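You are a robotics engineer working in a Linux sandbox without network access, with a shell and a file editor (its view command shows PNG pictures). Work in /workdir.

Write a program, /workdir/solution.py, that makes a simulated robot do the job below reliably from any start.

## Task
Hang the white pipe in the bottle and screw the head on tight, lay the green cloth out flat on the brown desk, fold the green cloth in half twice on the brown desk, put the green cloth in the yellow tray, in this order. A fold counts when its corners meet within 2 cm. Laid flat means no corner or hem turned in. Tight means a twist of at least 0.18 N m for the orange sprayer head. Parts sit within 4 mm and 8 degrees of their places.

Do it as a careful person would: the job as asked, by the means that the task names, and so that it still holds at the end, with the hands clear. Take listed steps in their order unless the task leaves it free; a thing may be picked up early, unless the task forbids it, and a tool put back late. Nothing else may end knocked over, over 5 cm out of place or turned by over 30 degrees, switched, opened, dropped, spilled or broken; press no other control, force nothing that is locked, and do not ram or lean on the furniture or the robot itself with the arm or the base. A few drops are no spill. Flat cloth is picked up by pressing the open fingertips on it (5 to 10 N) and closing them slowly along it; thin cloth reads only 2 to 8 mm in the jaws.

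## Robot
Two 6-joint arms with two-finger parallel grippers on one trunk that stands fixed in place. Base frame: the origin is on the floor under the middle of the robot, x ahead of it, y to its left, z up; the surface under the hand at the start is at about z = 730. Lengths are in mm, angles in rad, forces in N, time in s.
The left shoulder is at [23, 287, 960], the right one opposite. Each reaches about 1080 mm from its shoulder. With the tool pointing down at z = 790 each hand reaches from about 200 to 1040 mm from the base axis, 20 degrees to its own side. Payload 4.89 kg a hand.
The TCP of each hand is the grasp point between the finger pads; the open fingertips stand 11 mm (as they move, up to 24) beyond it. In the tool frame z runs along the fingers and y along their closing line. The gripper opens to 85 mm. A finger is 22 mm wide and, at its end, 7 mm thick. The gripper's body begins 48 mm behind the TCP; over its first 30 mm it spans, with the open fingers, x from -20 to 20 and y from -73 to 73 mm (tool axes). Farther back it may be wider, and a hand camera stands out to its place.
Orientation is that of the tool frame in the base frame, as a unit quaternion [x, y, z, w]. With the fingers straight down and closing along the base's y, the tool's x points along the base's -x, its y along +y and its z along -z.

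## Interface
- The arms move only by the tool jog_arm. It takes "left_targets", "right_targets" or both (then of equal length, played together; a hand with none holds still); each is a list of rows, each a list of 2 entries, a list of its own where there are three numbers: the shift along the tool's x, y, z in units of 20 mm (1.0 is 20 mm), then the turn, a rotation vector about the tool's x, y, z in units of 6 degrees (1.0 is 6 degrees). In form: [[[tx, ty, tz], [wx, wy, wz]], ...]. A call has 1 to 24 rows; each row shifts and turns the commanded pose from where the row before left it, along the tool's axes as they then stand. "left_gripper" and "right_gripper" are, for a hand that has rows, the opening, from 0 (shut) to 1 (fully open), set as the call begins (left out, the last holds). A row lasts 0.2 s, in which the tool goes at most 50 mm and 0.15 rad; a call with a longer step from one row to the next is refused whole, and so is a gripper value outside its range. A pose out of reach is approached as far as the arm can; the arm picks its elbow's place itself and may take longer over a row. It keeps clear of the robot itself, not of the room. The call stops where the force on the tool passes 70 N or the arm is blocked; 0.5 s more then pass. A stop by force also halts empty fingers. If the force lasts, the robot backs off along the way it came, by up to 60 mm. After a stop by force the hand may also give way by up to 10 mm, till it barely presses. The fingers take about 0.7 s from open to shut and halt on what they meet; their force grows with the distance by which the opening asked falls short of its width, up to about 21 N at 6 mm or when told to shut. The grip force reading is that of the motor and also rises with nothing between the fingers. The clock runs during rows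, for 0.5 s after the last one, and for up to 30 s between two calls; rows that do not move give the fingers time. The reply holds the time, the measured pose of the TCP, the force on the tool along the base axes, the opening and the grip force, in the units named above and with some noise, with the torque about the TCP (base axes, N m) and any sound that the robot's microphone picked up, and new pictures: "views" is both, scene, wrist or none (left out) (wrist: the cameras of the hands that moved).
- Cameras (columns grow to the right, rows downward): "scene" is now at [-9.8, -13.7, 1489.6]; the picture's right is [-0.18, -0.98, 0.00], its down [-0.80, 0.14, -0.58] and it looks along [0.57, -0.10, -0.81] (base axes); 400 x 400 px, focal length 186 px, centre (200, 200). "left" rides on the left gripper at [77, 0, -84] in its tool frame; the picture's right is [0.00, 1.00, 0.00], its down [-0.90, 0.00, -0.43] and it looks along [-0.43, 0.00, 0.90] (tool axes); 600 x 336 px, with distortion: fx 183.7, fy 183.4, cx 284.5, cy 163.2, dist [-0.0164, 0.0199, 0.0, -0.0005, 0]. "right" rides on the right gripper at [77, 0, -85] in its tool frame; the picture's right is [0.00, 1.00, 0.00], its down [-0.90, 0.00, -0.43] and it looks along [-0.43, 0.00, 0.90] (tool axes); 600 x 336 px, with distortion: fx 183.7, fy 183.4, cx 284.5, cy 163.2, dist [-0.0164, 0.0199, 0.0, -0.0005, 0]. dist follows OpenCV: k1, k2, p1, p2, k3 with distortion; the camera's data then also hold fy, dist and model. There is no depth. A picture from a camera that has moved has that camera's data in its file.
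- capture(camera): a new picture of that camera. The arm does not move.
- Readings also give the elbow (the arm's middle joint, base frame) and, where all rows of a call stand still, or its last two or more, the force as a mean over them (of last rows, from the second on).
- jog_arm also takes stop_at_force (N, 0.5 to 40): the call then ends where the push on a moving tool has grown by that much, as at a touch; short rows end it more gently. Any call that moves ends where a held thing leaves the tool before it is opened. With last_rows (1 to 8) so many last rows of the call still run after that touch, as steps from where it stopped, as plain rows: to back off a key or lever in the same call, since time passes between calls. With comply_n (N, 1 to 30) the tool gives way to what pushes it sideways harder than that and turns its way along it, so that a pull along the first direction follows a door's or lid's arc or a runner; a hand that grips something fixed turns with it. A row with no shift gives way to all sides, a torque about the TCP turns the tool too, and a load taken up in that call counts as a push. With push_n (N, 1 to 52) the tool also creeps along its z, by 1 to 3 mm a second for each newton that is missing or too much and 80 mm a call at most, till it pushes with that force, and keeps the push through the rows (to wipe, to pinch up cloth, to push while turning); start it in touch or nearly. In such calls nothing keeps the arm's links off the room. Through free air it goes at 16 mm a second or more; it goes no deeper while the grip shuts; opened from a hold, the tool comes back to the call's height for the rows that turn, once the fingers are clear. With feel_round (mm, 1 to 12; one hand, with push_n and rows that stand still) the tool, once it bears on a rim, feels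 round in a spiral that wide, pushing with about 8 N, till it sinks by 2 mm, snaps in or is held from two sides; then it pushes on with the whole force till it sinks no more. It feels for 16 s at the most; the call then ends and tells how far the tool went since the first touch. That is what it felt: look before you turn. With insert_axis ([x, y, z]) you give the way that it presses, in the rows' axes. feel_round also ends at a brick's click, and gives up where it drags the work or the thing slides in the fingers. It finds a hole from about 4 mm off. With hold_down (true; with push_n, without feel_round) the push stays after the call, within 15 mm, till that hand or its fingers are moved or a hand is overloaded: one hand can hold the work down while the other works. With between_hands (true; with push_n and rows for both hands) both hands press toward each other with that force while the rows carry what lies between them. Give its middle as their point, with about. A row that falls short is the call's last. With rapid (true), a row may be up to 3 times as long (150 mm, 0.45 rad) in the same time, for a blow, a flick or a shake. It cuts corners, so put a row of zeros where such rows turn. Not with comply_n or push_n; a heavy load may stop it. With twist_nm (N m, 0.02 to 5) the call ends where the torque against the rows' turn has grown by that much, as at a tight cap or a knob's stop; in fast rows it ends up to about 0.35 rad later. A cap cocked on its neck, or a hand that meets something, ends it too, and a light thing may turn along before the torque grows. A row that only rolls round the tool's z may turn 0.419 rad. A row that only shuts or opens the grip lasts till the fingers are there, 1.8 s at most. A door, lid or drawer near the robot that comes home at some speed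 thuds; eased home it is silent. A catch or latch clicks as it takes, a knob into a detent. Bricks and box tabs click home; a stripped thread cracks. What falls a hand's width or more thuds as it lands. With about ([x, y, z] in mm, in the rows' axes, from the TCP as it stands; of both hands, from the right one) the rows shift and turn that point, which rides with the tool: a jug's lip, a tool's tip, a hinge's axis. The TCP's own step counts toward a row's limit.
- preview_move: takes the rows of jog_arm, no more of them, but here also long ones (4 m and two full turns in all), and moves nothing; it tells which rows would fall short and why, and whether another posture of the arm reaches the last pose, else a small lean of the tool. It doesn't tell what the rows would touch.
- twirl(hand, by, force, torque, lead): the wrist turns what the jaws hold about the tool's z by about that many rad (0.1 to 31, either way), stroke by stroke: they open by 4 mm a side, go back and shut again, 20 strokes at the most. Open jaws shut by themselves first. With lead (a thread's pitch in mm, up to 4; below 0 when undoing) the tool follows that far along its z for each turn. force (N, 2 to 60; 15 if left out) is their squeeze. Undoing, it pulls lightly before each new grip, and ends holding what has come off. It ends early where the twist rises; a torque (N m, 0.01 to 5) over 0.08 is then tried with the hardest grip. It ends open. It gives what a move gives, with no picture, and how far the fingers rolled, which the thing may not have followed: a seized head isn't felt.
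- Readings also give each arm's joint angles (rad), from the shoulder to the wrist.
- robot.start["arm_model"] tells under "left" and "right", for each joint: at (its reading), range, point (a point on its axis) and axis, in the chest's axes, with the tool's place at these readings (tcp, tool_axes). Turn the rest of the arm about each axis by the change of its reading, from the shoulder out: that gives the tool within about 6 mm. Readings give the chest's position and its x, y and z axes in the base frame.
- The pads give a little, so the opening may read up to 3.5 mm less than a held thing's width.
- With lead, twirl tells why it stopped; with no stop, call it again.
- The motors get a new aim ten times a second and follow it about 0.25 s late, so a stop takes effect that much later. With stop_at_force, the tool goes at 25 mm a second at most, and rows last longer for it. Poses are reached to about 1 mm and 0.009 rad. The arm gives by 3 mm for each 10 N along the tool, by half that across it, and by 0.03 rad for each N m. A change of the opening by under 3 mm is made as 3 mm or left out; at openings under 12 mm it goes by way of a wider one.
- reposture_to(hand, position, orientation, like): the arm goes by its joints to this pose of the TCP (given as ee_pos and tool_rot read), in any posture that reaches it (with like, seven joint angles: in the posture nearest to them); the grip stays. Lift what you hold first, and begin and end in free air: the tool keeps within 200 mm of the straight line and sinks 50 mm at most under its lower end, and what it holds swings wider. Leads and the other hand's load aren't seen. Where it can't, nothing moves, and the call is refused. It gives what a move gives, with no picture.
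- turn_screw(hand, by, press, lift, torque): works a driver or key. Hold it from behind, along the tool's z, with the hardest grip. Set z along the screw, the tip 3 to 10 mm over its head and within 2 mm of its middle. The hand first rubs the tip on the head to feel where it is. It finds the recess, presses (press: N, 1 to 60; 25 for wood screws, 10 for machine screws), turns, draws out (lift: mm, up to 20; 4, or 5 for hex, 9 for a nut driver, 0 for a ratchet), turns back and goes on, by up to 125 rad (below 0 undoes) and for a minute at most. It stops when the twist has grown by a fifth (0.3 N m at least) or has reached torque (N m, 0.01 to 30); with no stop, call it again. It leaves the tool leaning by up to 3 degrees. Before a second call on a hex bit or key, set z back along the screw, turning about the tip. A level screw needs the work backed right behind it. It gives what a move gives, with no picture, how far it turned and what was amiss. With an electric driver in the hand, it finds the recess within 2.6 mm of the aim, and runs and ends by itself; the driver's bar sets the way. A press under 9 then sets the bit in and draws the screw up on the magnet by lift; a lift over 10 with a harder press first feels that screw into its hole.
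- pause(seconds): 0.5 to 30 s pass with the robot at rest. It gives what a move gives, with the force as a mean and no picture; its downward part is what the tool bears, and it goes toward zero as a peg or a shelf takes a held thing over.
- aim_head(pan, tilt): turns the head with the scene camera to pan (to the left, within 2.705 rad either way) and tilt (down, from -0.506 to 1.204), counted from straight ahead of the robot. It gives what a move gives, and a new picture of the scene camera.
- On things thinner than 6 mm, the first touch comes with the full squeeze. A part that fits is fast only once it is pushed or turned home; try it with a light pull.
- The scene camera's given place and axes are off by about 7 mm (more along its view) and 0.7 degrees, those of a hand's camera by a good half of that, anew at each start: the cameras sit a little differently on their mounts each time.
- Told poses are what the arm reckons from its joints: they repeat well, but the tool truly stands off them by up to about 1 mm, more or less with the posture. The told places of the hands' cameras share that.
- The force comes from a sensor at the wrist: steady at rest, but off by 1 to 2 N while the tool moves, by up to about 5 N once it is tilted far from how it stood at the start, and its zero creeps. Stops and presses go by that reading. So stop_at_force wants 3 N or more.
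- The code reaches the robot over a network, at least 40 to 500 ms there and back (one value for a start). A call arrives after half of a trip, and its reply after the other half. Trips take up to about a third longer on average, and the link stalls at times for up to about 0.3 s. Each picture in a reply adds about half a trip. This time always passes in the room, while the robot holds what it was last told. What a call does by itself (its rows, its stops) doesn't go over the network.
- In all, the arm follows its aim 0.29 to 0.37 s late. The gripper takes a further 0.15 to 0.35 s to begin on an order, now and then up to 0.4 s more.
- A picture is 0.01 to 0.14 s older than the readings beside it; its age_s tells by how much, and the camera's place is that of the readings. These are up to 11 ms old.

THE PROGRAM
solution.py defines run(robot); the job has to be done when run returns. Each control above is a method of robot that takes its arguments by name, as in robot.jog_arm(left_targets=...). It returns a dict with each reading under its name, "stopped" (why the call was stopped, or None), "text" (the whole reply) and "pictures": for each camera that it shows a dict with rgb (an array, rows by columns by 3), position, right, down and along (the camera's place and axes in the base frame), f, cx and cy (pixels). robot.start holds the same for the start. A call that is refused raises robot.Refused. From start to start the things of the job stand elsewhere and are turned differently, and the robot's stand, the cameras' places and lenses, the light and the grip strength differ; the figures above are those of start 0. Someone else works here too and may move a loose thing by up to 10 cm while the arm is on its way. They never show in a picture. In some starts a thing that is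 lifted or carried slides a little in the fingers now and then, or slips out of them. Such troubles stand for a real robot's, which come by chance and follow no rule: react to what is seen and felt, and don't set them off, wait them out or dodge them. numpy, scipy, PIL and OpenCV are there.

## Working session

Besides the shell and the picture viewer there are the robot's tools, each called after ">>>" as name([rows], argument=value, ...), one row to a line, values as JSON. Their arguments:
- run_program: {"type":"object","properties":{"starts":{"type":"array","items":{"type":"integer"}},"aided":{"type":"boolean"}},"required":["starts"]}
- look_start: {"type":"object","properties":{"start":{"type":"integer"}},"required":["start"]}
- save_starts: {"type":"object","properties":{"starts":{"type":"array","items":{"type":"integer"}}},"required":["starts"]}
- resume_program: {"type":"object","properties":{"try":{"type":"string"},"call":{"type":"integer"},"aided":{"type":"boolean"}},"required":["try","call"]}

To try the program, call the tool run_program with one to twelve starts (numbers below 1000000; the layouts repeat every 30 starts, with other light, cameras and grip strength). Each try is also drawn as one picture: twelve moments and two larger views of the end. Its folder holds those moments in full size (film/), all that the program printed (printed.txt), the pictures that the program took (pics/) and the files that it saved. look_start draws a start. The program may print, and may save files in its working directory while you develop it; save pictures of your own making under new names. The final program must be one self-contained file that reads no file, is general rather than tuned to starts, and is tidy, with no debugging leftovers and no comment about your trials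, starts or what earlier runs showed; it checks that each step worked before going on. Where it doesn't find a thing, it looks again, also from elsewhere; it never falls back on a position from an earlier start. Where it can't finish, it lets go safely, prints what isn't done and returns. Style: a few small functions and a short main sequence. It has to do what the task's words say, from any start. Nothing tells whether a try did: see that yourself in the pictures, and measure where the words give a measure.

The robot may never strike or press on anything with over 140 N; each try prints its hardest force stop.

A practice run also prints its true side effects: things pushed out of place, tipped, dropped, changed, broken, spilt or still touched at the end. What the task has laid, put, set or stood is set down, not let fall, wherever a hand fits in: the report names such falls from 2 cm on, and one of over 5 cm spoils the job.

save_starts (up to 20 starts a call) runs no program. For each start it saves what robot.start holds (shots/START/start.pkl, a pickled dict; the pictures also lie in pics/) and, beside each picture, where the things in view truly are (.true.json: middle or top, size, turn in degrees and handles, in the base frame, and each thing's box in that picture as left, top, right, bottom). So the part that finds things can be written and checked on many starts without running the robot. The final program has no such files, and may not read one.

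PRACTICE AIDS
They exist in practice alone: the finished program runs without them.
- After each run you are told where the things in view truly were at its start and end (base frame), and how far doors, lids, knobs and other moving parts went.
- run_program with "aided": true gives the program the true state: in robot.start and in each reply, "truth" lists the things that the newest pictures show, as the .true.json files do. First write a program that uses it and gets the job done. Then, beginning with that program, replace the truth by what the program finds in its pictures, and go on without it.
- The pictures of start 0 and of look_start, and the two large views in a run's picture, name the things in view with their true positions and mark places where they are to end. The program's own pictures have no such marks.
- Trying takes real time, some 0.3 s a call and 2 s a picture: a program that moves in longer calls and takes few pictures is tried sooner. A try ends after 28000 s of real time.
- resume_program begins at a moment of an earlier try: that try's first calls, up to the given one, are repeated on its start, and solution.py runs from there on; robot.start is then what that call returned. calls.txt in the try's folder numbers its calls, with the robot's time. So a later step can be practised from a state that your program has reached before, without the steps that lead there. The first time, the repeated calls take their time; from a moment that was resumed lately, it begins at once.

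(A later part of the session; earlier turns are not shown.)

View /workdir/tmp/scenes0.png

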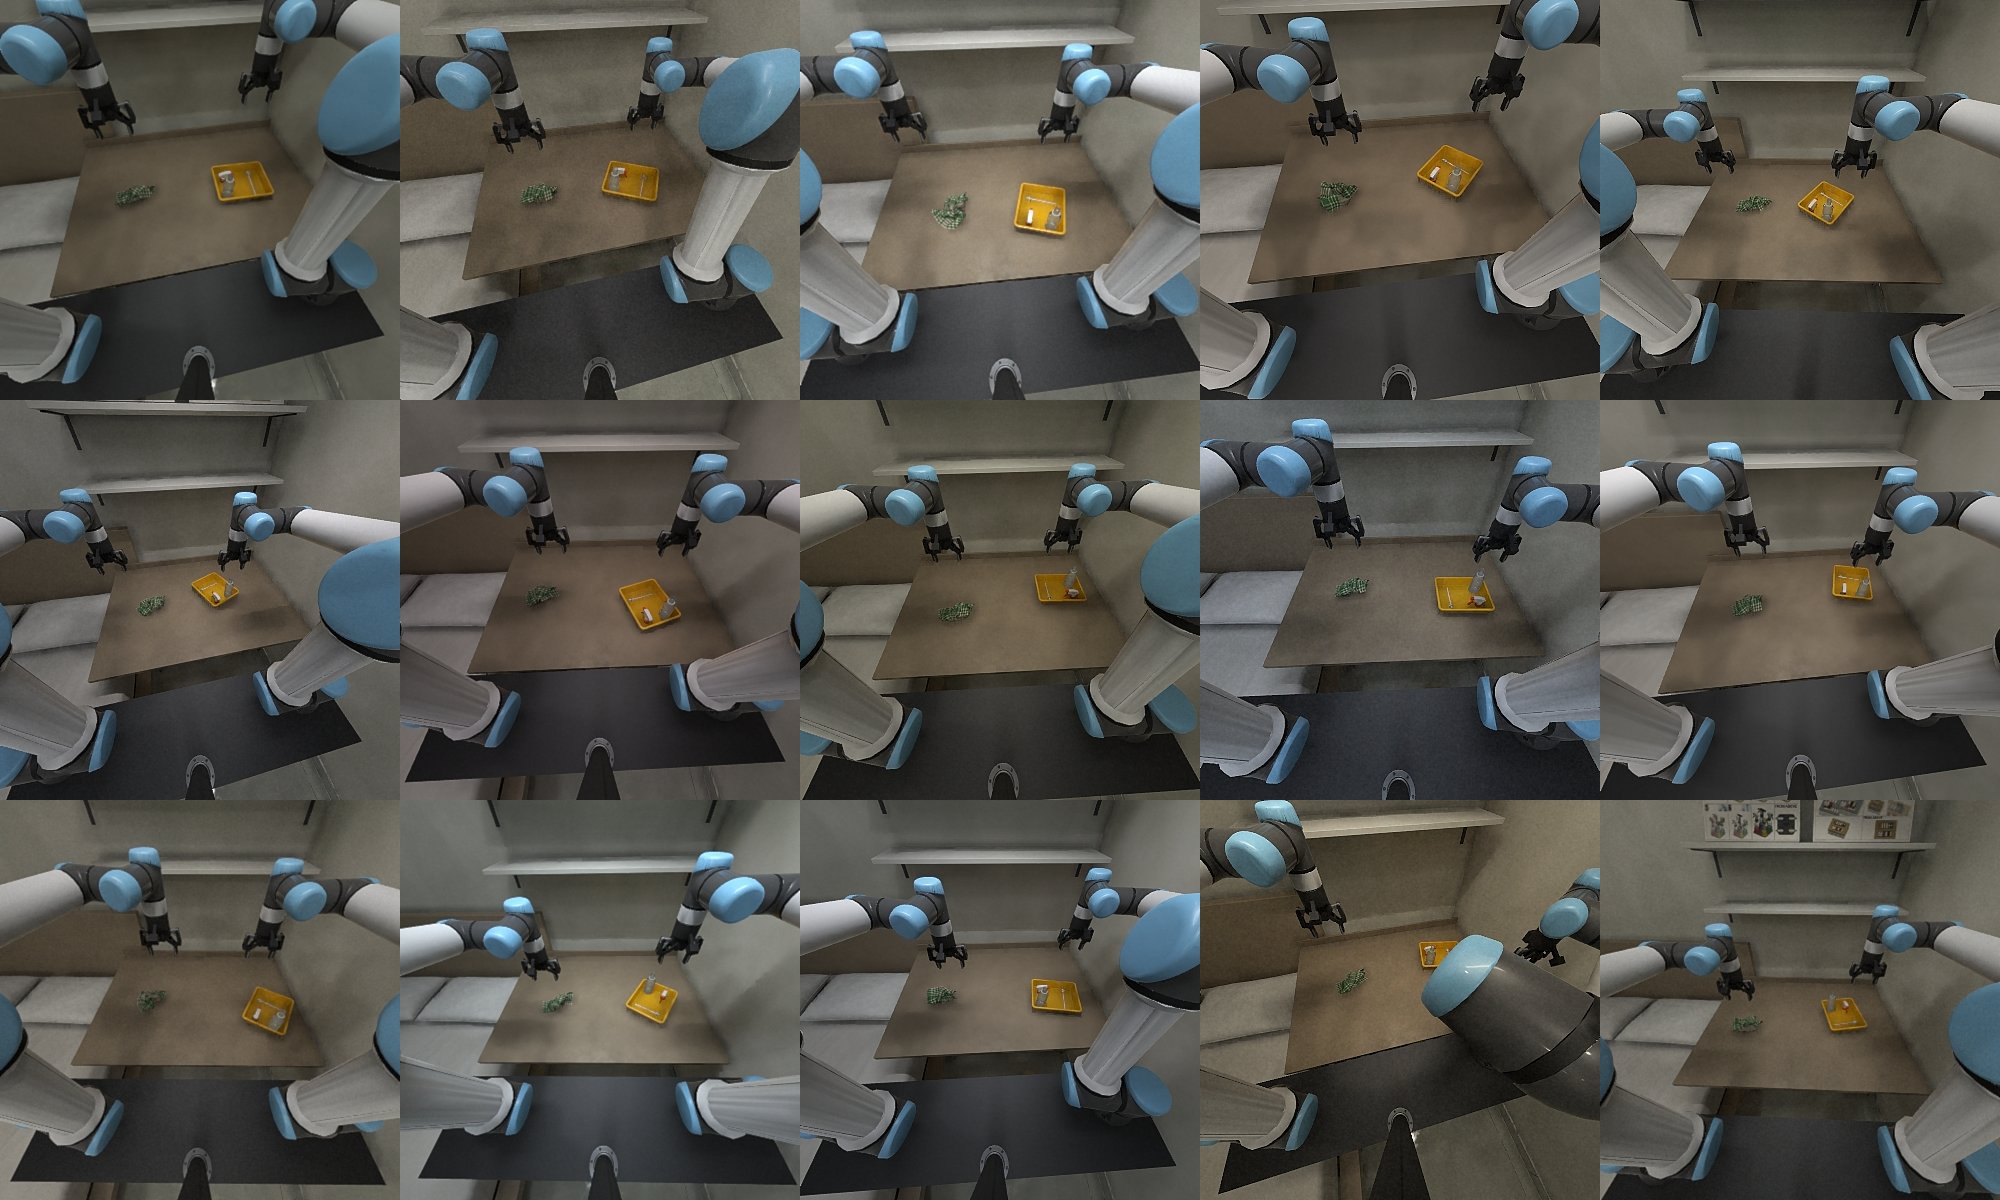

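```bash
mkdir -p /workdir/dev; cd /workdir/dev; cat > base.py <<'EOF'
import numpy as np, cv2, pickle
from scipy.spatial.transform import Rotation as Rot

UP = np.array([0., 0., 1.])
def unit(v):
    v = np.asarray(v, float); return v / np.linalg.norm(v)
def heading(a): return np.array([np.cos(a), np.sin(a), 0.])
def frame(z, x):
    z = unit(z); x = unit(np.asarray(x, float) - z * np.dot(x, z))
    return np.column_stack([x, np.cross(z, x), z])
def down(cam_dir, tilt=0.0):
    """camera side heading cam_dir; tilt>0: fingers point away from the camera side"""
    h = heading(cam_dir)
    return frame(-UP * np.cos(tilt) - h * np.sin(tilt), h * np.cos(tilt) - UP * np.sin(tilt))

class Bot:
    def __init__(s, robot):
        s.r = robot; s.last = robot.start; s.n = 0
    def pose(s, h):
        return np.array(s.last[h + '_ee_pos']), Rot.from_quat(s.last[h + '_tool_rot']).as_matrix()
    def call(s, name, **kw):
        s.last = getattr(s.r, name)(**kw); return s.last
    def rows(s, p0, R0, p1, R1, n):
        rv = Rot.from_matrix(R0.T @ R1).as_rotvec() / n
        d = (np.asarray(p1, float) - p0) / n
        out = []; R = R0
        for i in range(n):
            out.append([list(R.T @ d / 20), list(np.degrees(rv) / 6)])
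            R = R @ Rot.from_rotvec(rv).as_matrix()
        return out
    def count(s, p0, R0, p1, R1, step, turn=0.14):
        a = np.linalg.norm(Rot.from_matrix(R0.T @ R1).as_rotvec())
        return max(1, int(np.ceil(max(np.linalg.norm(p1 - p0) / step, a / turn))))
    def go(s, h, p, R=None, step=40, grip=None, **kw):
        p0, R0 = s.pose(h); R = R0 if R is None else R; p = np.asarray(p, float)
        rows = s.rows(p0, R0, p, R, s.count(p0, R0, p, R, step))
        for i in range(0, len(rows), 24):
            a = dict(kw); a[h + '_targets'] = rows[i:i + 24]
            if grip is not None: a[h + '_gripper'] = grip
            s.call('jog_arm', **a)
            if s.last['stopped']: break
        return s.last
    def grip(s, h, g, n=1, **kw):
        return s.call('jog_arm', **{h + '_targets': [[[0, 0, 0], [0, 0, 0]]] * n, h + '_gripper': g}, **kw)
    def snap(s, cam, name=None):
        r = s.call('capture', camera=cam); pic = r['pictures'][cam]
        if name:
            pickle.dump(dict(pic=pic, truth=r.get('truth'), pose={h: s.pose(h) for h in ('left', 'right')}), open(name + '.pkl', 'wb'))
        return pic
def things(r):
    t = r['truth']
    if isinstance(t, dict): t = t.get('things', t)
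    return {x['name']: x for x in t}
EOF
cat > e1.py <<'EOF'
def run(robot):
    b = Bot(robot)
    print(robot.start['truth'])
    T = things(robot.start)
    bo = np.array(T['small bottle']['centre']); pi = np.array(T['suction pipe']['centre']); he = np.array(T['orange sprayer head']['centre'])
    cl = np.array(T['green cloth']['centre'])
    def look(h, tgt, cam_dir, tilt, dist, name):
        R = down(cam_dir, tilt)
        along = R @ np.array([-0.43, 0, 0.903])
        p = tgt - along * dist - R @ np.array([77, 0, -85])
        r = b.go(h, p, R)
        print(name, p.round(1), r['text'])
        b.snap(h, name)
    look('right', np.array([566, -333, 760]), np.pi, -0.44, 290, 'tray')
    look('right', bo + [0, 0, 75], np.pi, -0.44, 140, 'bottle_top')
    look('right', bo + [0, 0, 65], np.pi, 0.5, 160, 'bottle_side')
    look('right', bo + [0, 0, 165], np.pi, 0.0, 160, 'up')
    look('right', pi + [0, 0, 0], np.pi, -0.2, 190, 'pipe_top')
    b.go('right', b.pose('right')[0] + [0, 0, 130])
    look('right', he + [0, 0, 0], np.pi * 1.5, 0.2, 230, 'head1')
    b.go('right', b.pose('right')[0] + [0, 0, 130])
    look('left', cl, np.pi, -0.44, 250, 'cloth1')
    look('left', cl, np.pi, -0.0, 170, 'cloth2')
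    print(b.last.keys())
EOF
cat > mk.sh <<'EOF'
#!/bin/bash
cd /workdir/dev; cat "$@" > ../solution.py; python3 -m py_compile ../solution.py
EOF
chmod +x mk.sh; ./mk.sh base.py e1.py
```

```text
(no output)
```

>>> run_program(starts=[0], aided=true)

```text
start 0: the program crashed; ended at 2 s after 2 calls; force stops 0; side effects: none; picture: runs/004_start0/film.png
truly, at the start (base frame, mm): small bottle middle [513.0, -252.0, 809.0], turned 88.0 degrees; suction pipe middle [563.0, -395.0, 741.0], turned 88.0 degrees; orange sprayer head middle [613.0, -270.0, 764.0], turned 88.0 degrees; green cloth middle [594.0, 196.0, 753.0], its own corners [[619.0, 189.0, 734.0], [629.0, 97.0, 747.0], [576.0, 127.0, 737.0], [641.0, 296.0, 732.0]], 19% lying open; brown desk top [613.0, -95.0, 730.0], turned -90.0 degrees; round tray top [566.0, -333.0, 734.0], turned 88.0 degrees; yellow tray middle [566.0, -333.0, 756.0], turned 88.0 degrees
truly, at the end (base frame, mm): small bottle middle [513.0, -252.0, 809.0], turned 88.0 degrees; suction pipe middle [563.0, -395.0, 741.0], turned 88.0 degrees; orange sprayer head middle [613.0, -270.0, 764.0], turned 88.0 degrees; green cloth middle [594.0, 196.0, 753.0], its own corners [[619.0, 189.0, 734.0], [629.0, 97.0, 747.0], [576.0, 127.0, 737.0], [641.0, 296.0, 732.0]], 19% lying open; brown desk top [613.0, -95.0, 730.0], turned -90.0 degrees; round tray top [566.0, -333.0, 734.0], turned 88.0 degrees; yellow tray middle [566.0, -333.0, 756.0], turned 88.0 degrees
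270.0, 764.0], 'size': [79.0, 32.0, 60.0], 'yaw': 88.0, 'tilt': 0, 'foot_top_z': [734.0, 794.0]}, {'name': 'green cloth', 'centre': [594.0, 196.0, 753.0], 'corners': [[551.0, 287.0, 731.0], [587.0, 111.0, 731.0], [629.0, 97.0, 747.0], [641.0, 296.0, 732.0]], 'top_z': 801.0, 'own_corners': [[619.0, 189.0, 734.0], [629.0, 97.0, 747.0], [576.0, 127.0, 737.0], [641.0, 296.0, 732.0]], 'lies_open': 0.19}, {'name': 'brown desk', 'top': [613.0, -95.0, 730.0], 'size': [1180.0, 826.0], 'yaw': -90.0}, {'name': 'round tray', 'top': [566.0, -333.0, 734.0], 'size': [230.0, 186.0], 'yaw': 88.0}, {'name': 'yellow tray', 'centre': [566.0, -333.0, 756.0], 'size': [270.0, 226.0, 53.0], 'yaw': 88.0, 'tilt': 0, 'foot_top_z': [730.0, 783.0]}]
tray [ 598.2 -333.   940.3] t: 1.8
left_ee_pos: [540.2, 149.5, 1126.0]
left_tool_rot: [-0.001, 1.0, 0.0, 0.0]
left_ft_force: [0.2, -0.1, 0.0]
left_torque: [0.02, 0.03, -0.01]
left_width: 85.2
left_grasp_force: 0.1
left_joint angles: [0.267, 0.101, 0.0, 1.506, 1.607, 1.571, 0.269]
left_elbow: [100.0, 401.9, 1383.1]
right_ee_pos: [598.1, -333.2, 940.4]
right_tool_rot: [-0.001, 0.976, 0.001, -0.217]
right_ft_force: [0.0, -0.6, 0.5]
right_torque: [0.07, -0.04, -0.02]
right_width: 85.2
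right_grasp_force: 0.0
right_joint angles: [-0.075, 0.431, 0.0, 1.518, 1.511, 1.6, -0.07]
right_elbow: [236.9, -426.0, 1346.1]
right joints allow a turn about the tool's z of: [3.142, -2.967]
chest position: [0.0, -0.0, 959.9]
chest axes: [[1.0, 0.0, -0.0001], [0.0, 1.0, 0.0], [0.0001, 0.0, 1.0]]
head pan, tilt: [-0.178, 0.951]
Traceback (most recent call last):
  File "solution.py", line 67, in run
    look('right', np.array([566, -333, 760]), np.pi, -0.44, 290, 'tray')
    ~~~~^^^^^^^^^^^^^^^^^^^^^^^^^^^^^^^^^^^^^^^^^^^^^^^^^^^^^^^^^^^^^^^^
  File "solution.py", line 66, in look
    b.snap(h, name)
    ~~~~~~^^^^^^^^^
  File "solution.py", line 48, in snap
    pickle.dump(dict(pic=pic, truth=r.get('truth'), pose={h: s.pose(h) for h in ('left', 'right')}), open(name + '.pkl', 'wb'))
                                                             ~~~~~~^^^
  File "solution.py", line 20, in pose
    return np.array(s.last[h + '_ee_pos']), Rot.from_quat(s.last[h + '_tool_rot']).as_matrix()
                    ~~~~~~^^^^^^^^^^^^^^^
KeyError: 'left_ee_pos'
```

```bash
cd /workdir/dev; sed -i "s/r = s.call('capture', camera=cam); pic/r = s.r.capture(camera=cam); pic/" base.py; ./mk.sh base.py e1.py; ls -R ../runs/004_start0; cat ../runs/004_start0/calls.txt
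```

```text
../runs/004_start0:
calls.txt
film
film.png
pics
printed.txt
solution.py

../runs/004_start0/film:
00_0s.png
01_0s.png
02_0s.png
03_0s.png
04_0s.png
05_0s.png
06_2s.png
07_2s.png
08_2s.png
09_2s.png
10_2s.png
11_2s.png

../runs/004_start0/pics:
000_left.json
000_left.png
000_right.json
000_right.png
000_scene.json
000_scene.png
002_right.json
002_right.png
1 1.8 s jog_arm
2 1.9 s capture
```

>>> run_program(starts=[0], aided=true)

```text
start 0: the program ran to its end; ended at 21 s after 18 calls; force stops 0; side effects: none; picture: runs/005_start0/film.png
truly, at the start (base frame, mm): small bottle middle [513.0, -252.0, 809.0], turned 88.0 degrees; suction pipe middle [563.0, -395.0, 741.0], turned 88.0 degrees; orange sprayer head middle [613.0, -270.0, 764.0], turned 88.0 degrees; green cloth middle [594.0, 196.0, 753.0], its own corners [[619.0, 189.0, 734.0], [629.0, 97.0, 747.0], [576.0, 127.0, 737.0], [641.0, 296.0, 732.0]], 19% lying open; brown desk top [613.0, -95.0, 730.0], turned -90.0 degrees; round tray top [566.0, -333.0, 734.0], turned 88.0 degrees; yellow tray middle [566.0, -333.0, 756.0], turned 88.0 degrees
truly, at the end (base frame, mm): small bottle middle [513.0, -252.0, 809.0], turned 88.0 degrees; suction pipe middle [563.0, -395.0, 741.0], turned 88.0 degrees; orange sprayer head middle [613.0, -270.0, 764.0], turned 88.0 degrees; green cloth middle [594.0, 196.0, 753.0], its own corners [[619.0, 189.0, 734.0], [629.0, 97.0, 747.0], [576.0, 127.0, 737.0], [641.0, 296.0, 732.0]], 19% lying open; brown desk top [613.0, -95.0, 730.0], turned -90.0 degrees; round tray top [566.0, -333.0, 734.0], turned 88.0 degrees; yellow tray middle [566.0, -333.0, 756.0], turned 88.0 degrees
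704, 0.07, 0.069]
right_ft_force: [-0.3, 0.2, -0.1]
right_torque: [-0.03, -0.03, -0.03]
right_width: 85.2
right_grasp_force: 0.1
right_joint angles: [-0.141, 0.319, 0.0, 1.923, 2.213, 1.377, -1.712]
right_elbow: [193.1, -432.0, 1364.0]
right joints allow a turn about the tool's z of: [4.712, -1.222]
chest position: [-0.1, -0.0, 959.9]
chest axes: [[1.0, 0.0, 0.0], [0.0, 1.0, 0.0], [0.0, 0.0, 1.0]]
head pan, tilt: [-0.178, 0.951]
cloth1 [626.4 196.  893.3] t: 19.0
left_ee_pos: [626.7, 196.1, 893.1]
left_tool_rot: [0.0, 0.976, 0.001, -0.218]
left_ft_force: [-0.3, -0.5, 0.3]
left_torque: [0.09, 0.0, -0.03]
left_width: 85.2
left_grasp_force: 0.1
left_joint angles: [0.133, 0.607, 0.0, 1.37, 1.539, 1.517, 0.12]
left_elbow: [299.1, 381.0, 1309.0]
right_ee_pos: [613.3, -316.0, 1010.2]
right_tool_rot: [0.705, -0.702, -0.071, -0.068]
right_ft_force: [0.2, 0.3, -0.7]
right_torque: [-0.02, 0.05, -0.03]
right_width: 85.2
right_grasp_force: 0.1
right_joint angles: [-0.141, 0.168, 0.0, 1.737, 1.871, 1.377, -1.717]
right_elbow: [131.0, -423.2, 1378.9]
left joints allow a turn about the tool's z of: [3.142, -2.793]
chest position: [0.0, -0.0, 959.9]
chest axes: [[1.0, 0.0, -0.0001], [0.0, 1.0, 0.0], [0.0001, 0.0, 1.0]]
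head pan, tilt: [-0.178, 0.951]
cloth2 [597.9 196.  821.5] t: 20.7
left_ee_pos: [597.9, 196.2, 822.6]
left_tool_rot: [0.0, 1.0, -0.002, 0.0]
left_ft_force: [-0.2, 0.4, -0.1]
left_torque: [-0.06, -0.03, 0.01]
left_width: 85.2
left_grasp_force: 0.1
left_joint angles: [0.161, 0.461, 0.0, 1.894, 2.354, 1.567, 0.161]
left_elbow: [244.8, 383.1, 1341.0]
right_ee_pos: [613.4, -315.8, 1010.0]
right_tool_rot: [0.705, -0.702, -0.071, -0.068]
right_ft_force: [0.2, 0.4, -0.7]
right_torque: [-0.04, 0.05, -0.02]
right_width: 85.2
right_grasp_force: 0.0
right_joint angles: [-0.141, 0.168, 0.0, 1.737, 1.871, 1.377, -1.717]
right_elbow: [131.0, -423.2, 1378.9]
left joints allow a turn about the tool's z of: [3.142, -2.793]
chest position: [-0.1, -0.0, 959.9]
chest axes: [[1.0, 0.0, 0.0], [0.0, 1.0, 0.0], [0.0, 0.0, 1.0]]
head pan, tilt: [-0.178, 0.951]
dict_keys(['stopped', 'text', 't', 'left_ee_pos', 'left_tool_rot', 'left_ft_force', 'left_torque', 'left_width', 'left_grasp_force', 'left_joint angles', 'left_elbow', 'right_ee_pos', 'right_tool_rot', 'right_ft_force', 'right_torque', 'right_width', 'right_grasp_force', 'right_joint angles', 'right_elbow', "left joints allow a turn about the tool's z of", 'chest position', 'chest axes', 'head pan, tilt', 'truth', 'pictures'])
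```

```bash
cd /workdir; ls -R runs/005_start0; grep -v "^left_\|^chest\|^head pan\|elbow\|torque" runs/005_start0/printed.txt | cut -c1-200 | tail -70
```

```text
runs/005_start0:
bottle_side.pkl
bottle_top.pkl
calls.txt
cloth1.pkl
cloth2.pkl
film
film.png
head1.pkl
pics
pipe_top.pkl
printed.txt
solution.py
tray.pkl
up.pkl

runs/005_start0/film:
00_0s.png
01_0s.png
02_6s.png
03_6s.png
04_6s.png
05_12s.png
06_12s.png
07_17s.png
08_17s.png
09_17s.png
10_21s.png
11_21s.png

runs/005_start0/pics:
000_left.json
000_left.png
000_right.json
000_right.png
000_scene.json
000_scene.png
002_right.json
002_right.png
004_right.json
004_right.png
007_right.json
007_right.png
009_right.json
009_right.png
011_right.json
011_right.png
015_right.json
015_right.png
019_left.json
019_left.png
021_left.json
021_left.png
[{'name': 'small bottle', 'centre': [513.0, -252.0, 809.0], 'size': [54.0, 54.0, 150.0], 'yaw': 88.0, 'tilt': 0, 'foot_top_z': [734.0, 884.0]}, {'name': 'suction pipe', 'centre': [563.0, -395.0, 741.0
tray [ 598.2 -333.   940.3] t: 1.8
right_ee_pos: [598.1, -333.2, 940.4]
right_tool_rot: [-0.001, 0.976, 0.001, -0.217]
right_ft_force: [0.0, -0.6, 0.5]
right_width: 85.2
right_grasp_force: 0.0
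right_joint angles: [-0.075, 0.431, 0.0, 1.518, 1.511, 1.6, -0.07]
right joints allow a turn about the tool's z of: [3.142, -2.967]
bottle_top [ 545.8 -252.   914.3] t: 3.4
right_ee_pos: [545.3, -251.7, 914.4]
right_tool_rot: [0.002, 0.976, -0.001, -0.22]
right_ft_force: [0.1, -0.7, 0.2]
right_width: 85.2
right_grasp_force: 0.0
right_joint angles: [0.058, 0.382, 0.0, 1.662, 1.6, 1.546, 0.058]
right joints allow a turn about the tool's z of: [2.967, -2.967]
bottle_side [ 491.7 -252.   930.1] t: 5.7
right_ee_pos: [492.5, -251.7, 930.4]
right_tool_rot: [0.001, 0.969, 0.0, 0.246]
right_ft_force: [0.0, 0.4, -0.6]
right_width: 85.2
right_grasp_force: 0.0
right_joint angles: [0.103, -0.047, 0.0, 2.447, 2.896, 1.618, 0.093]
right joints allow a turn about the tool's z of: [2.967, -3.142]
up [ 521.2 -252.  1033.5] t: 7.6
right_ee_pos: [520.8, -252.8, 1033.0]
right_tool_rot: [0.0, 1.0, 0.0, 0.001]
right_ft_force: [0.2, -0.1, -0.8]
right_width: 85.2
right_grasp_force: 0.0
right_joint angles: [0.072, -0.012, 0.0, 1.869, 1.859, 1.571, 0.072]
right joints allow a turn about the tool's z of: [2.967, -3.142]
pipe_top [ 575.6 -395.   826.8] t: 9.9
right_ee_pos: [575.8, -394.7, 826.7]
right_tool_rot: [-0.001, 0.995, 0.002, -0.098]
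right_ft_force: [0.3, -0.4, -0.4]
right_width: 85.2
right_grasp_force: 0.0
right_joint angles: [-0.197, 0.396, 0.0, 1.93, 2.133, 1.606, -0.194]
right joints allow a turn about the tool's z of: [3.142, -2.793]
head1 [ 613.  -315.8  879.9] t: 14.9
right_ee_pos: [613.6, -315.8, 879.4]
right_tool_rot: [-0.703, 0.704, 0.07, 0.069]
right_ft_force: [-0.3, 0.2, -0.1]
right_width: 85.2
right_grasp_force: 0.1
right_joint angles: [-0.141, 0.319, 0.0, 1.923, 2.213, 1.377, -1.712]
right joints allow a turn about the tool's z of: [4.712, -1.222]
cloth1 [626.4 196.  893.3] t: 19.0
right_ee_pos: [613.3, -316.0, 1010.2]
right_tool_rot: [0.705, -0.702, -0.071, -0.068]
right_ft_force: [0.2, 0.3, -0.7]
right_width: 85.2
right_grasp_force: 0.1
right_joint angles: [-0.141, 0.168, 0.0, 1.737, 1.871, 1.377, -1.717]
left joints allow a turn about the tool's z of: [3.142, -2.793]
cloth2 [597.9 196.  821.5] t: 20.7
right_ee_pos: [613.4, -315.8, 1010.0]
right_tool_rot: [0.705, -0.702, -0.071, -0.068]
right_ft_force: [0.2, 0.4, -0.7]
right_width: 85.2
right_grasp_force: 0.0
right_joint angles: [-0.141, 0.168, 0.0, 1.737, 1.871, 1.377, -1.717]
left joints allow a turn about the tool's z of: [3.142, -2.793]
```

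```bash
cd /workdir; cat > dev/mont.py <<'EOF'
#!/usr/bin/env python3
"""mont.py out cols scale [crop x0,y0,x1,y1] files..."""
import sys, re
from PIL import Image, ImageDraw
a=sys.argv[1:]; out=a[0]; cols=int(a[1]); sc=float(a[2]); a=a[3:]
crop=None
if re.fullmatch(r'[\d,]+',a[0]): crop=tuple(map(int,a[0].split(','))); a=a[1:]
ims=[]
for f in a:
    im=Image.open(f).convert('RGB')
    if crop: im=im.crop(crop)
    im=im.resize((int(im.width*sc),int(im.height*sc)),Image.BICUBIC if sc>1 else Image.LANCZOS)
    ImageDraw.Draw(im).text((2,2),'/'.join(f.split('/')[-3:]).replace('pics/','').replace('.png','').replace('runs/',''),fill=(255,255,0))
    ims.append(im)
w=max(i.width for i in ims); h=max(i.height for i in ims)
W=Image.new('RGB',(w*cols,h*((len(ims)+cols-1)//cols)))
for k,im in enumerate(ims): W.paste(im,((k%cols)*w,(k//cols)*h))
W.save(out)
EOF
chmod +x dev/mont.py; P=runs/005_start0/pics; dev/mont.py tmp/m.png 2 1.6 $P/002_right.png $P/004_right.png $P/007_right.png $P/011_right.png $P/015_right.png $P/019_left.png
```

```text
(no output)
```

View /workdir/tmp/m.png

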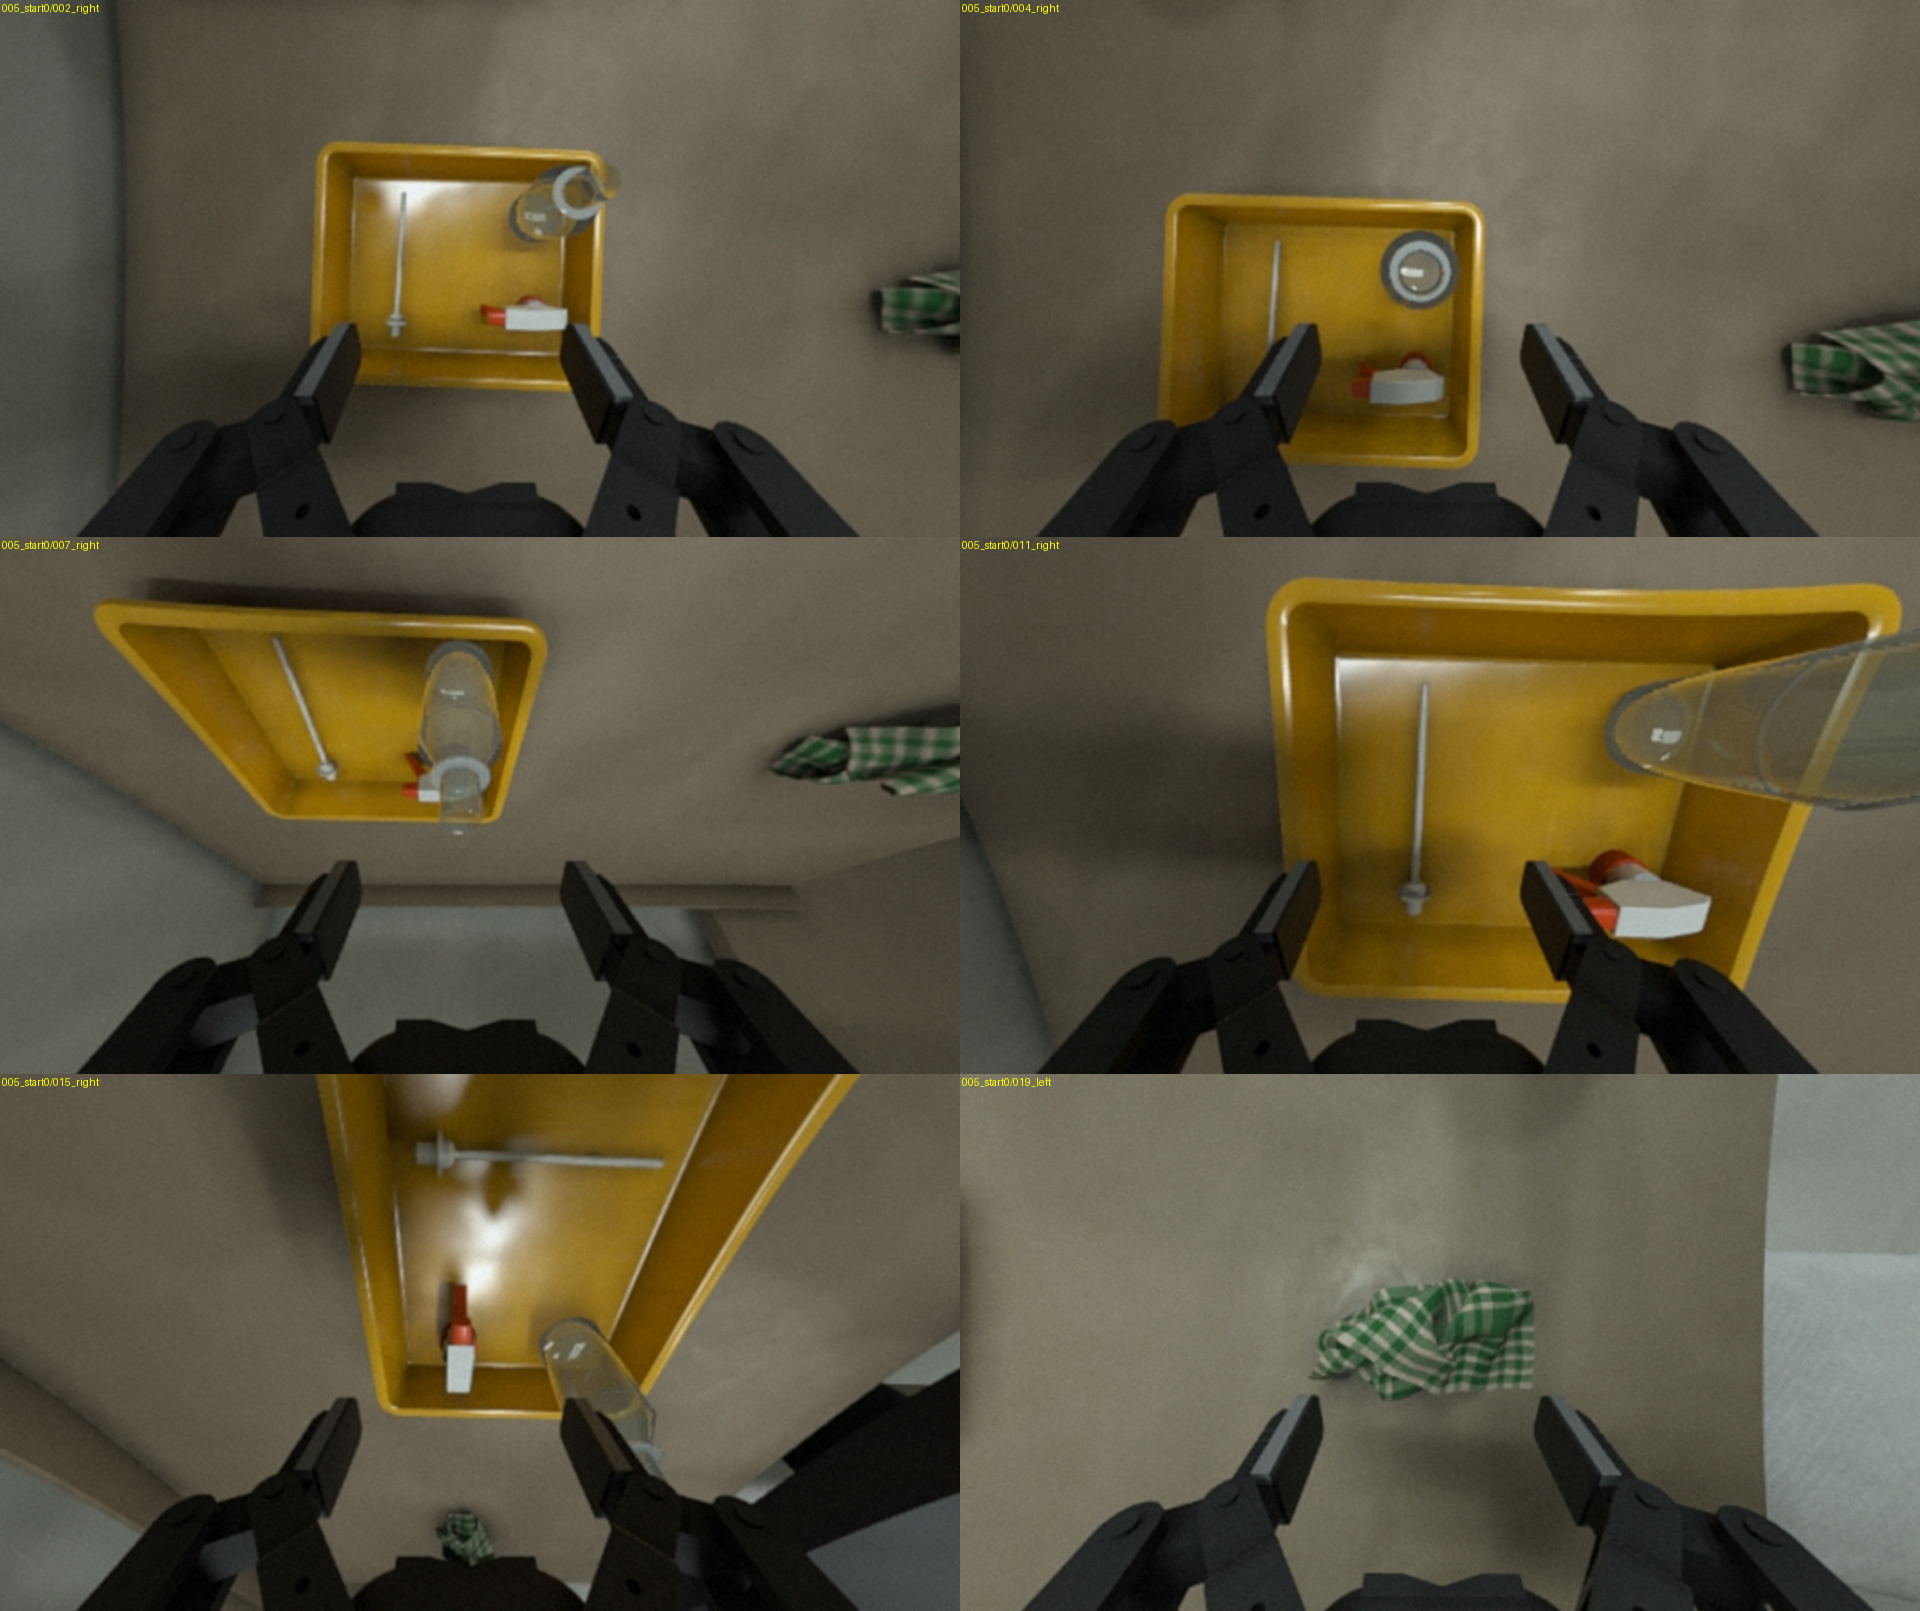

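View /workdir/runs/005_start0/film.png

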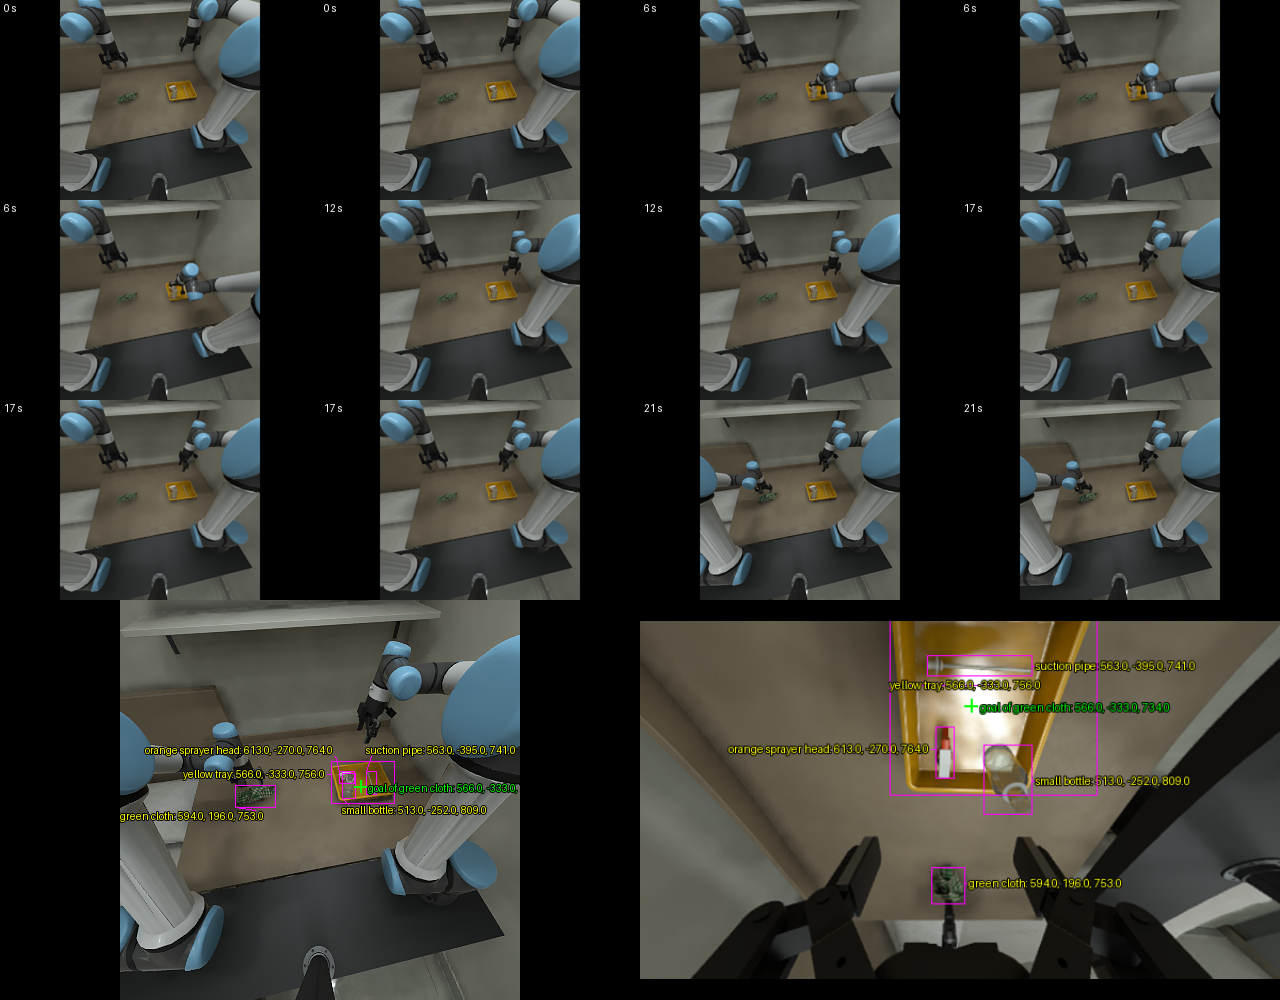

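```bash
cd /workdir/dev; cat > kin_test.py <<'EOF'
import pickle, numpy as np
from scipy.spatial.transform import Rotation as Rot
d=pickle.load(open('../shots/0/start.pkl','rb'))
for h in ('left','right'):
    m=d['arm_model'][h]
    P=np.array(m['point']); A=np.array(m['axis']); q=np.array(m['at'])
    # unwind to q=0
    pts=[p.copy() for p in P]+[np.array(m['tcp'])]; ax=[a.copy() for a in A]; T=np.array(m['tool_axes']).T
    for j in range(7):
        if j==2: continue
        R=Rot.from_rotvec(-q[j]*ax[j]/np.linalg.norm(ax[j])).as_matrix()
        for k in range(j+1,8): pts[k]=pts[j]+R@(pts[k]-pts[j])
        for k in range(j+1,7): ax[k]=R@ax[k]
        T=R@T
    print(h)
    for j in range(7): print(j,pts[j].round(1),ax[j].round(3))
    print(pts[7].round(1)); print(T.round(3))
for s in range(0,30,4):
    d=pickle.load(open(f'../shots/{s}/start.pkl','rb')); print(d['chest position'],d['arm_model']['left']['point'][0],d['left_ee_pos'],d['right_ee_pos'],d['left_tool_rot'],d['right_tool_rot'],[ (round(p['f'],1),p['cx'],p['cy'],p['rgb'].shape) for p in d['pictures'].values()], d['pictures']['left']['dist'])
EOF
python3 kin_test.py
cat > e2.py <<'EOF'
def cloth(b):
    t = things(b.r.capture(camera='scene')).get('green cloth'); print('  cloth', t); return t
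def brief(b, h, tag):
    r = b.last; print(tag, 't', r['t'], r[h + '_ee_pos'], 'F', r[h + '_ft_force'], 'w', r[h + '_width'], 'g', r[h + '_grasp_force'], r['stopped'])
def run(robot):
    b = Bot(robot)
    T = things(robot.start)
    cl = np.array(T['green cloth']['centre'])
    R = down(np.pi / 2)
    b.go('left', [cl[0], cl[1], 840], R, grip=0.7); brief(b, 'left', 'above')
    b.go('left', [cl[0], cl[1], 765], R); brief(b, 'left', 'low')
    b.go('left', [cl[0], cl[1], 735], R, step=4, stop_at_force=5); brief(b, 'left', 'touch')
    b.snap('left')
    b.go('left', b.pose('left')[0] + [0, 0, 8], R)
    b.grip('left', 0, n=5); brief(b, 'left', 'shut')
    b.snap('left')
    b.go('left', [600, 200, 1100], R, step=25); brief(b, 'left', 'lift')
    # side view from the right hand
    Rr = frame([0.3, 0.9, -0.1], [0, 0, 1])
    Rr = down(np.radians(60), -np.radians(60))
    b.go('right', [500, -100, 950], down(np.radians(240), np.radians(65))); brief(b, 'right', 'side')
    print(b.last['text'])
    b.snap('right', 'hang0'); cloth(b)
    b.go('left', [600, 200, 1100], down(np.pi)); b.snap('right', 'hang1')
    b.go('left', [600, 200, 1100], down(1.5 * np.pi)); b.snap('right', 'hang2'); b.snap('left'); cloth(b)
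EOF
./mk.sh base.py e2.py
```

```text
left
0 [ 60. 420.   0.] [ 0.  0. -1.]
1 [ 60. 282.   0.] [-0.  1.  0.]
2 [ 60. 282.   0.] [0. 0. 0.]
3 [ 60. 413. 425.] [-0.  1.  0.]
4 [ 60. 413. 817.] [ 0. -1. -0.]
5 [ 60. 286. 817.] [ 1.  0. -0.]
6 [160. 186. 817.] [-0.  1. -0.]
[160.  44. 817.]
[[-1. -0.  0.]
 [-0. -0. -1.]
 [ 0. -1.  0.]]
right
0 [  60. -420.    0.] [0. 0. 1.]
1 [  60. -282.    0.] [-0.  1.  0.]
2 [  60. -282.    0.] [0. 0. 0.]
3 [  60. -413.  425.] [-0.  1.  0.]
4 [  60.1 -413.   817. ] [ 0. -1. -0.]
5 [  60.1 -286.   817. ] [-1. -0. -0.]
6 [ 160.1 -186.   817. ] [-0.  1.  0.]
[160. -44. 817.]
[[-1.  0. -0.]
 [-0. -0.  1.]
 [ 0.  1.  0.]]
[-0.1, -0.0, 959.9] [60.0, 420.0, 0.0] [540.1, 149.4, 1126.1] [646.5, -355.0, 1129.3] [-0.001, 1.0, 0.0, 0.0] [-0.001, 1.0, -0.002, 0.001] [(186.5, 200.0, 200.0, (400, 400, 3)), (183.7, 284.5, 163.2, (336, 600, 3)), (183.7, 284.5, 163.2, (336, 600, 3))] [-0.0164  0.0199  0.     -0.0005  0.    ]
[0.0, 0.0, 959.9] [60.0, 420.0, 0.0] [620.1, 350.9, 1047.9] [532.8, -174.0, 1100.1] [-0.001, 1.0, 0.0, 0.0] [0.0, 1.0, 0.0, 0.0] [(176.9, 200.0, 200.0, (400, 400, 3)), (183.7, 284.5, 163.2, (336, 600, 3)), (183.7, 284.5, 163.2, (336, 600, 3))] [-0.0164  0.0199  0.     -0.0005  0.    ]
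[-0.1, 0.1, 960.0] [60.0, 420.0, 0.0] [538.0, 156.6, 1133.5] [527.5, -357.6, 1062.2] [0.0, 1.0, 0.0, 0.0] [0.0, 1.0, 0.0, 0.0] [(184.5, 200.0, 200.0, (400, 400, 3)), (183.7, 284.5, 163.2, (336, 600, 3)), (183.7, 284.5, 163.2, (336, 600, 3))] [-0.0164  0.0199  0.     -0.0005  0.    ]
[-0.1, 0.0, 960.1] [60.0, 420.0, 0.0] [538.8, 155.0, 1056.1] [655.3, -392.4, 1048.9] [0.0, 1.0, 0.0, 0.0] [0.0, 1.0, 0.0, 0.0] [(164.4, 200.0, 200.0, (400, 400, 3)), (183.7, 284.5, 163.2, (336, 600, 3)), (183.7, 284.5, 163.2, (336, 600, 3))] [-0.0164  0.0199  0.     -0.0005  0.    ]
[-0.0, -0.1, 959.8] [60.0, 420.0, 0.0] [537.8, 157.4, 1029.0] [514.2, -223.7, 1085.6] [0.001, 1.0, 0.0, 0.0] [0.0, 1.0, 0.0, 0.0] [(153.5, 200.0, 200.0, (400, 400, 3)), (183.7, 284.5, 163.2, (336, 600, 3)), (183.7, 284.5, 163.2, (336, 600, 3))] [-0.0164  0.0199  0.     -0.0005  0.    ]
[-0.1, -0.0, 960.0] [60.0, 420.0, 0.0] [550.3, 107.4, 1062.0] [498.8, -256.0, 1098.4] [0.0, 1.0, -0.001, 0.0] [0.0, 1.0, 0.0, 0.0] [(168.4, 200.0, 200.0, (400, 400, 3)), (183.7, 284.5, 163.2, (336, 600, 3)), (183.7, 284.5, 163.2, (336, 600, 3))] [-0.0164  0.0199  0.     -0.0005  0.    ]
[-0.0, -0.1, 959.9] [60.0, 420.0, 0.0] [581.2, 219.7, 1100.1] [634.2, -285.8, 1132.6] [-0.001, 1.0, 0.0, 0.0] [-0.001, 1.0, 0.0, 0.0] [(197.2, 200.0, 200.0, (400, 400, 3)), (183.7, 284.5, 163.2, (336, 600, 3)), (183.7, 284.5, 163.2, (336, 600, 3))] [-0.0164  0.0199  0.     -0.0005  0.    ]
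[-0.0, 0.0, 960.1] [60.0, 420.0, 0.0] [636.7, 163.7, 1029.2] [554.2, -261.9, 1101.9] [0.0, 1.0, -0.001, -0.001] [0.0, 1.0, 0.0, 0.0] [(188.2, 200.0, 200.0, (400, 400, 3)), (183.7, 284.5, 163.2, (336, 600, 3)), (183.7, 284.5, 163.2, (336, 600, 3))] [-0.0164  0.0199  0.     -0.0005  0.    ]
```

>>> run_program(starts=[0], aided=true)

```text
start 0: the program ran to its end; ended at 25 s after 17 calls; force stops 0; side effects: round cloth is still touched; picture: runs/006_start0/film.png
truly, at the start (base frame, mm): small bottle middle [513.0, -252.0, 809.0], turned 88.0 degrees; suction pipe middle [563.0, -395.0, 741.0], turned 88.0 degrees; orange sprayer head middle [613.0, -270.0, 764.0], turned 88.0 degrees; green cloth middle [594.0, 196.0, 753.0], its own corners [[619.0, 189.0, 734.0], [629.0, 97.0, 747.0], [576.0, 127.0, 737.0], [641.0, 296.0, 732.0]], 19% lying open; brown desk top [613.0, -95.0, 730.0], turned -90.0 degrees; round tray top [566.0, -333.0, 734.0], turned 88.0 degrees; yellow tray middle [566.0, -333.0, 756.0], turned 88.0 degrees
truly, at the end (base frame, mm): small bottle middle [513.0, -252.0, 809.0], turned 88.0 degrees; green cloth middle [590.0, 197.0, 1074.0], its own corners [[578.0, 243.0, 1014.0], [531.0, 252.0, 1069.0], [588.0, 277.0, 1064.0], [553.0, 153.0, 1026.0]], 13% lying open; brown desk top [613.0, -95.0, 730.0], turned -90.0 degrees; round tray top [566.0, -333.0, 734.0], turned 88.0 degrees; yellow tray middle [566.0, -333.0, 756.0], turned 88.0 degrees
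above t 3.2 [594.0, 195.6, 840.7] F [-0.2, 0.4, 0.0] w 59.2 g 0.1 None
low t 4.4 [594.5, 196.5, 765.5] F [-0.4, 0.4, 0.0] w 59.2 g 0.1 None
touch t 6.1 [594.7, 196.5, 754.5] F [0.3, 0.5, 1.7] w 59.5 g 0.6 stopped in row 6 (left hand): the force on the tool changed by as much as was asked; the commanded pose now lies on the row's line, as far along as the tool got
shut t 10.7 [594.6, 196.3, 763.7] F [-0.8, 0.4, 4.0] w 7.5 g 18.4 None
lift t 14.4 [600.7, 201.6, 1098.0] F [0.2, 0.2, -1.1] w 7.2 g 18.0 None
side t 17.4 [499.6, -99.6, 950.6] F [0.0, 2.5, -0.9] w 85.2 g 0.1 None
t: 17.4
left_ee_pos: [600.9, 201.4, 1097.8]
left_tool_rot: [0.708, 0.707, -0.001, 0.002]
left_ft_force: [0.1, 0.1, -0.6]
left_torque: [0.0, 0.0, 0.0]
left_width: 7.2
left_grasp_force: 17.2
left_joint angles: [0.152, 0.182, 0.0, 1.487, 1.67, 1.567, -1.422]
left_elbow: [134.8, 402.0, 1377.9]
right_ee_pos: [499.6, -99.6, 950.6]
right_tool_rot: [-0.42, 0.732, 0.268, 0.465]
right_ft_force: [0.0, 2.5, -0.9]
right_torque: [-0.08, -0.04, -0.26]
right_width: 85.2
right_grasp_force: 0.1
right_joint angles: [-0.009, 0.363, 0.0, 2.499, 3.677, 0.665, -0.637]
right_elbow: [211.0, -414.1, 1356.9]
right joints allow a turn about the tool's z of: [3.665, -2.269]
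chest position: [0.0, -0.0, 959.9]
chest axes: [[1.0, 0.0, -0.0001], [0.0, 1.0, 0.0], [0.0001, 0.0, 1.0]]
head pan, tilt: [-0.178, 0.951]
  cloth {'name': 'green cloth', 'centre': [608.0, 204.0, 1075.0], 'corners': [[578.0, 307.0, 1057.0], [596.0, 125.0, 1060.0], [651.0, 121.0, 1071.0], [593.0, 310.0, 1062.0]], 'top_z': 1116.0, 'own_corners': [[632.0, 164.0, 1026.0], [651.0, 121.0, 1071.0], [596.0, 125.0, 1060.0], [643.0, 266.0, 1024.0]], 'lies_open': 0.15}
  cloth {'name': 'green cloth', 'centre': [590.0, 197.0, 1074.0], 'corners': [[531.0, 253.0, 1069.0], [593.0, 95.0, 1058.0], [608.0, 96.0, 1051.0], [604.0, 271.0, 1108.0]], 'top_z': 1115.0, 'own_corners': [[579.0, 243.0, 1014.0], [531.0, 253.0, 1069.0], [588.0, 277.0, 1064.0], [553.0, 153.0, 1026.0]], 'lies_open': 0.13}
```

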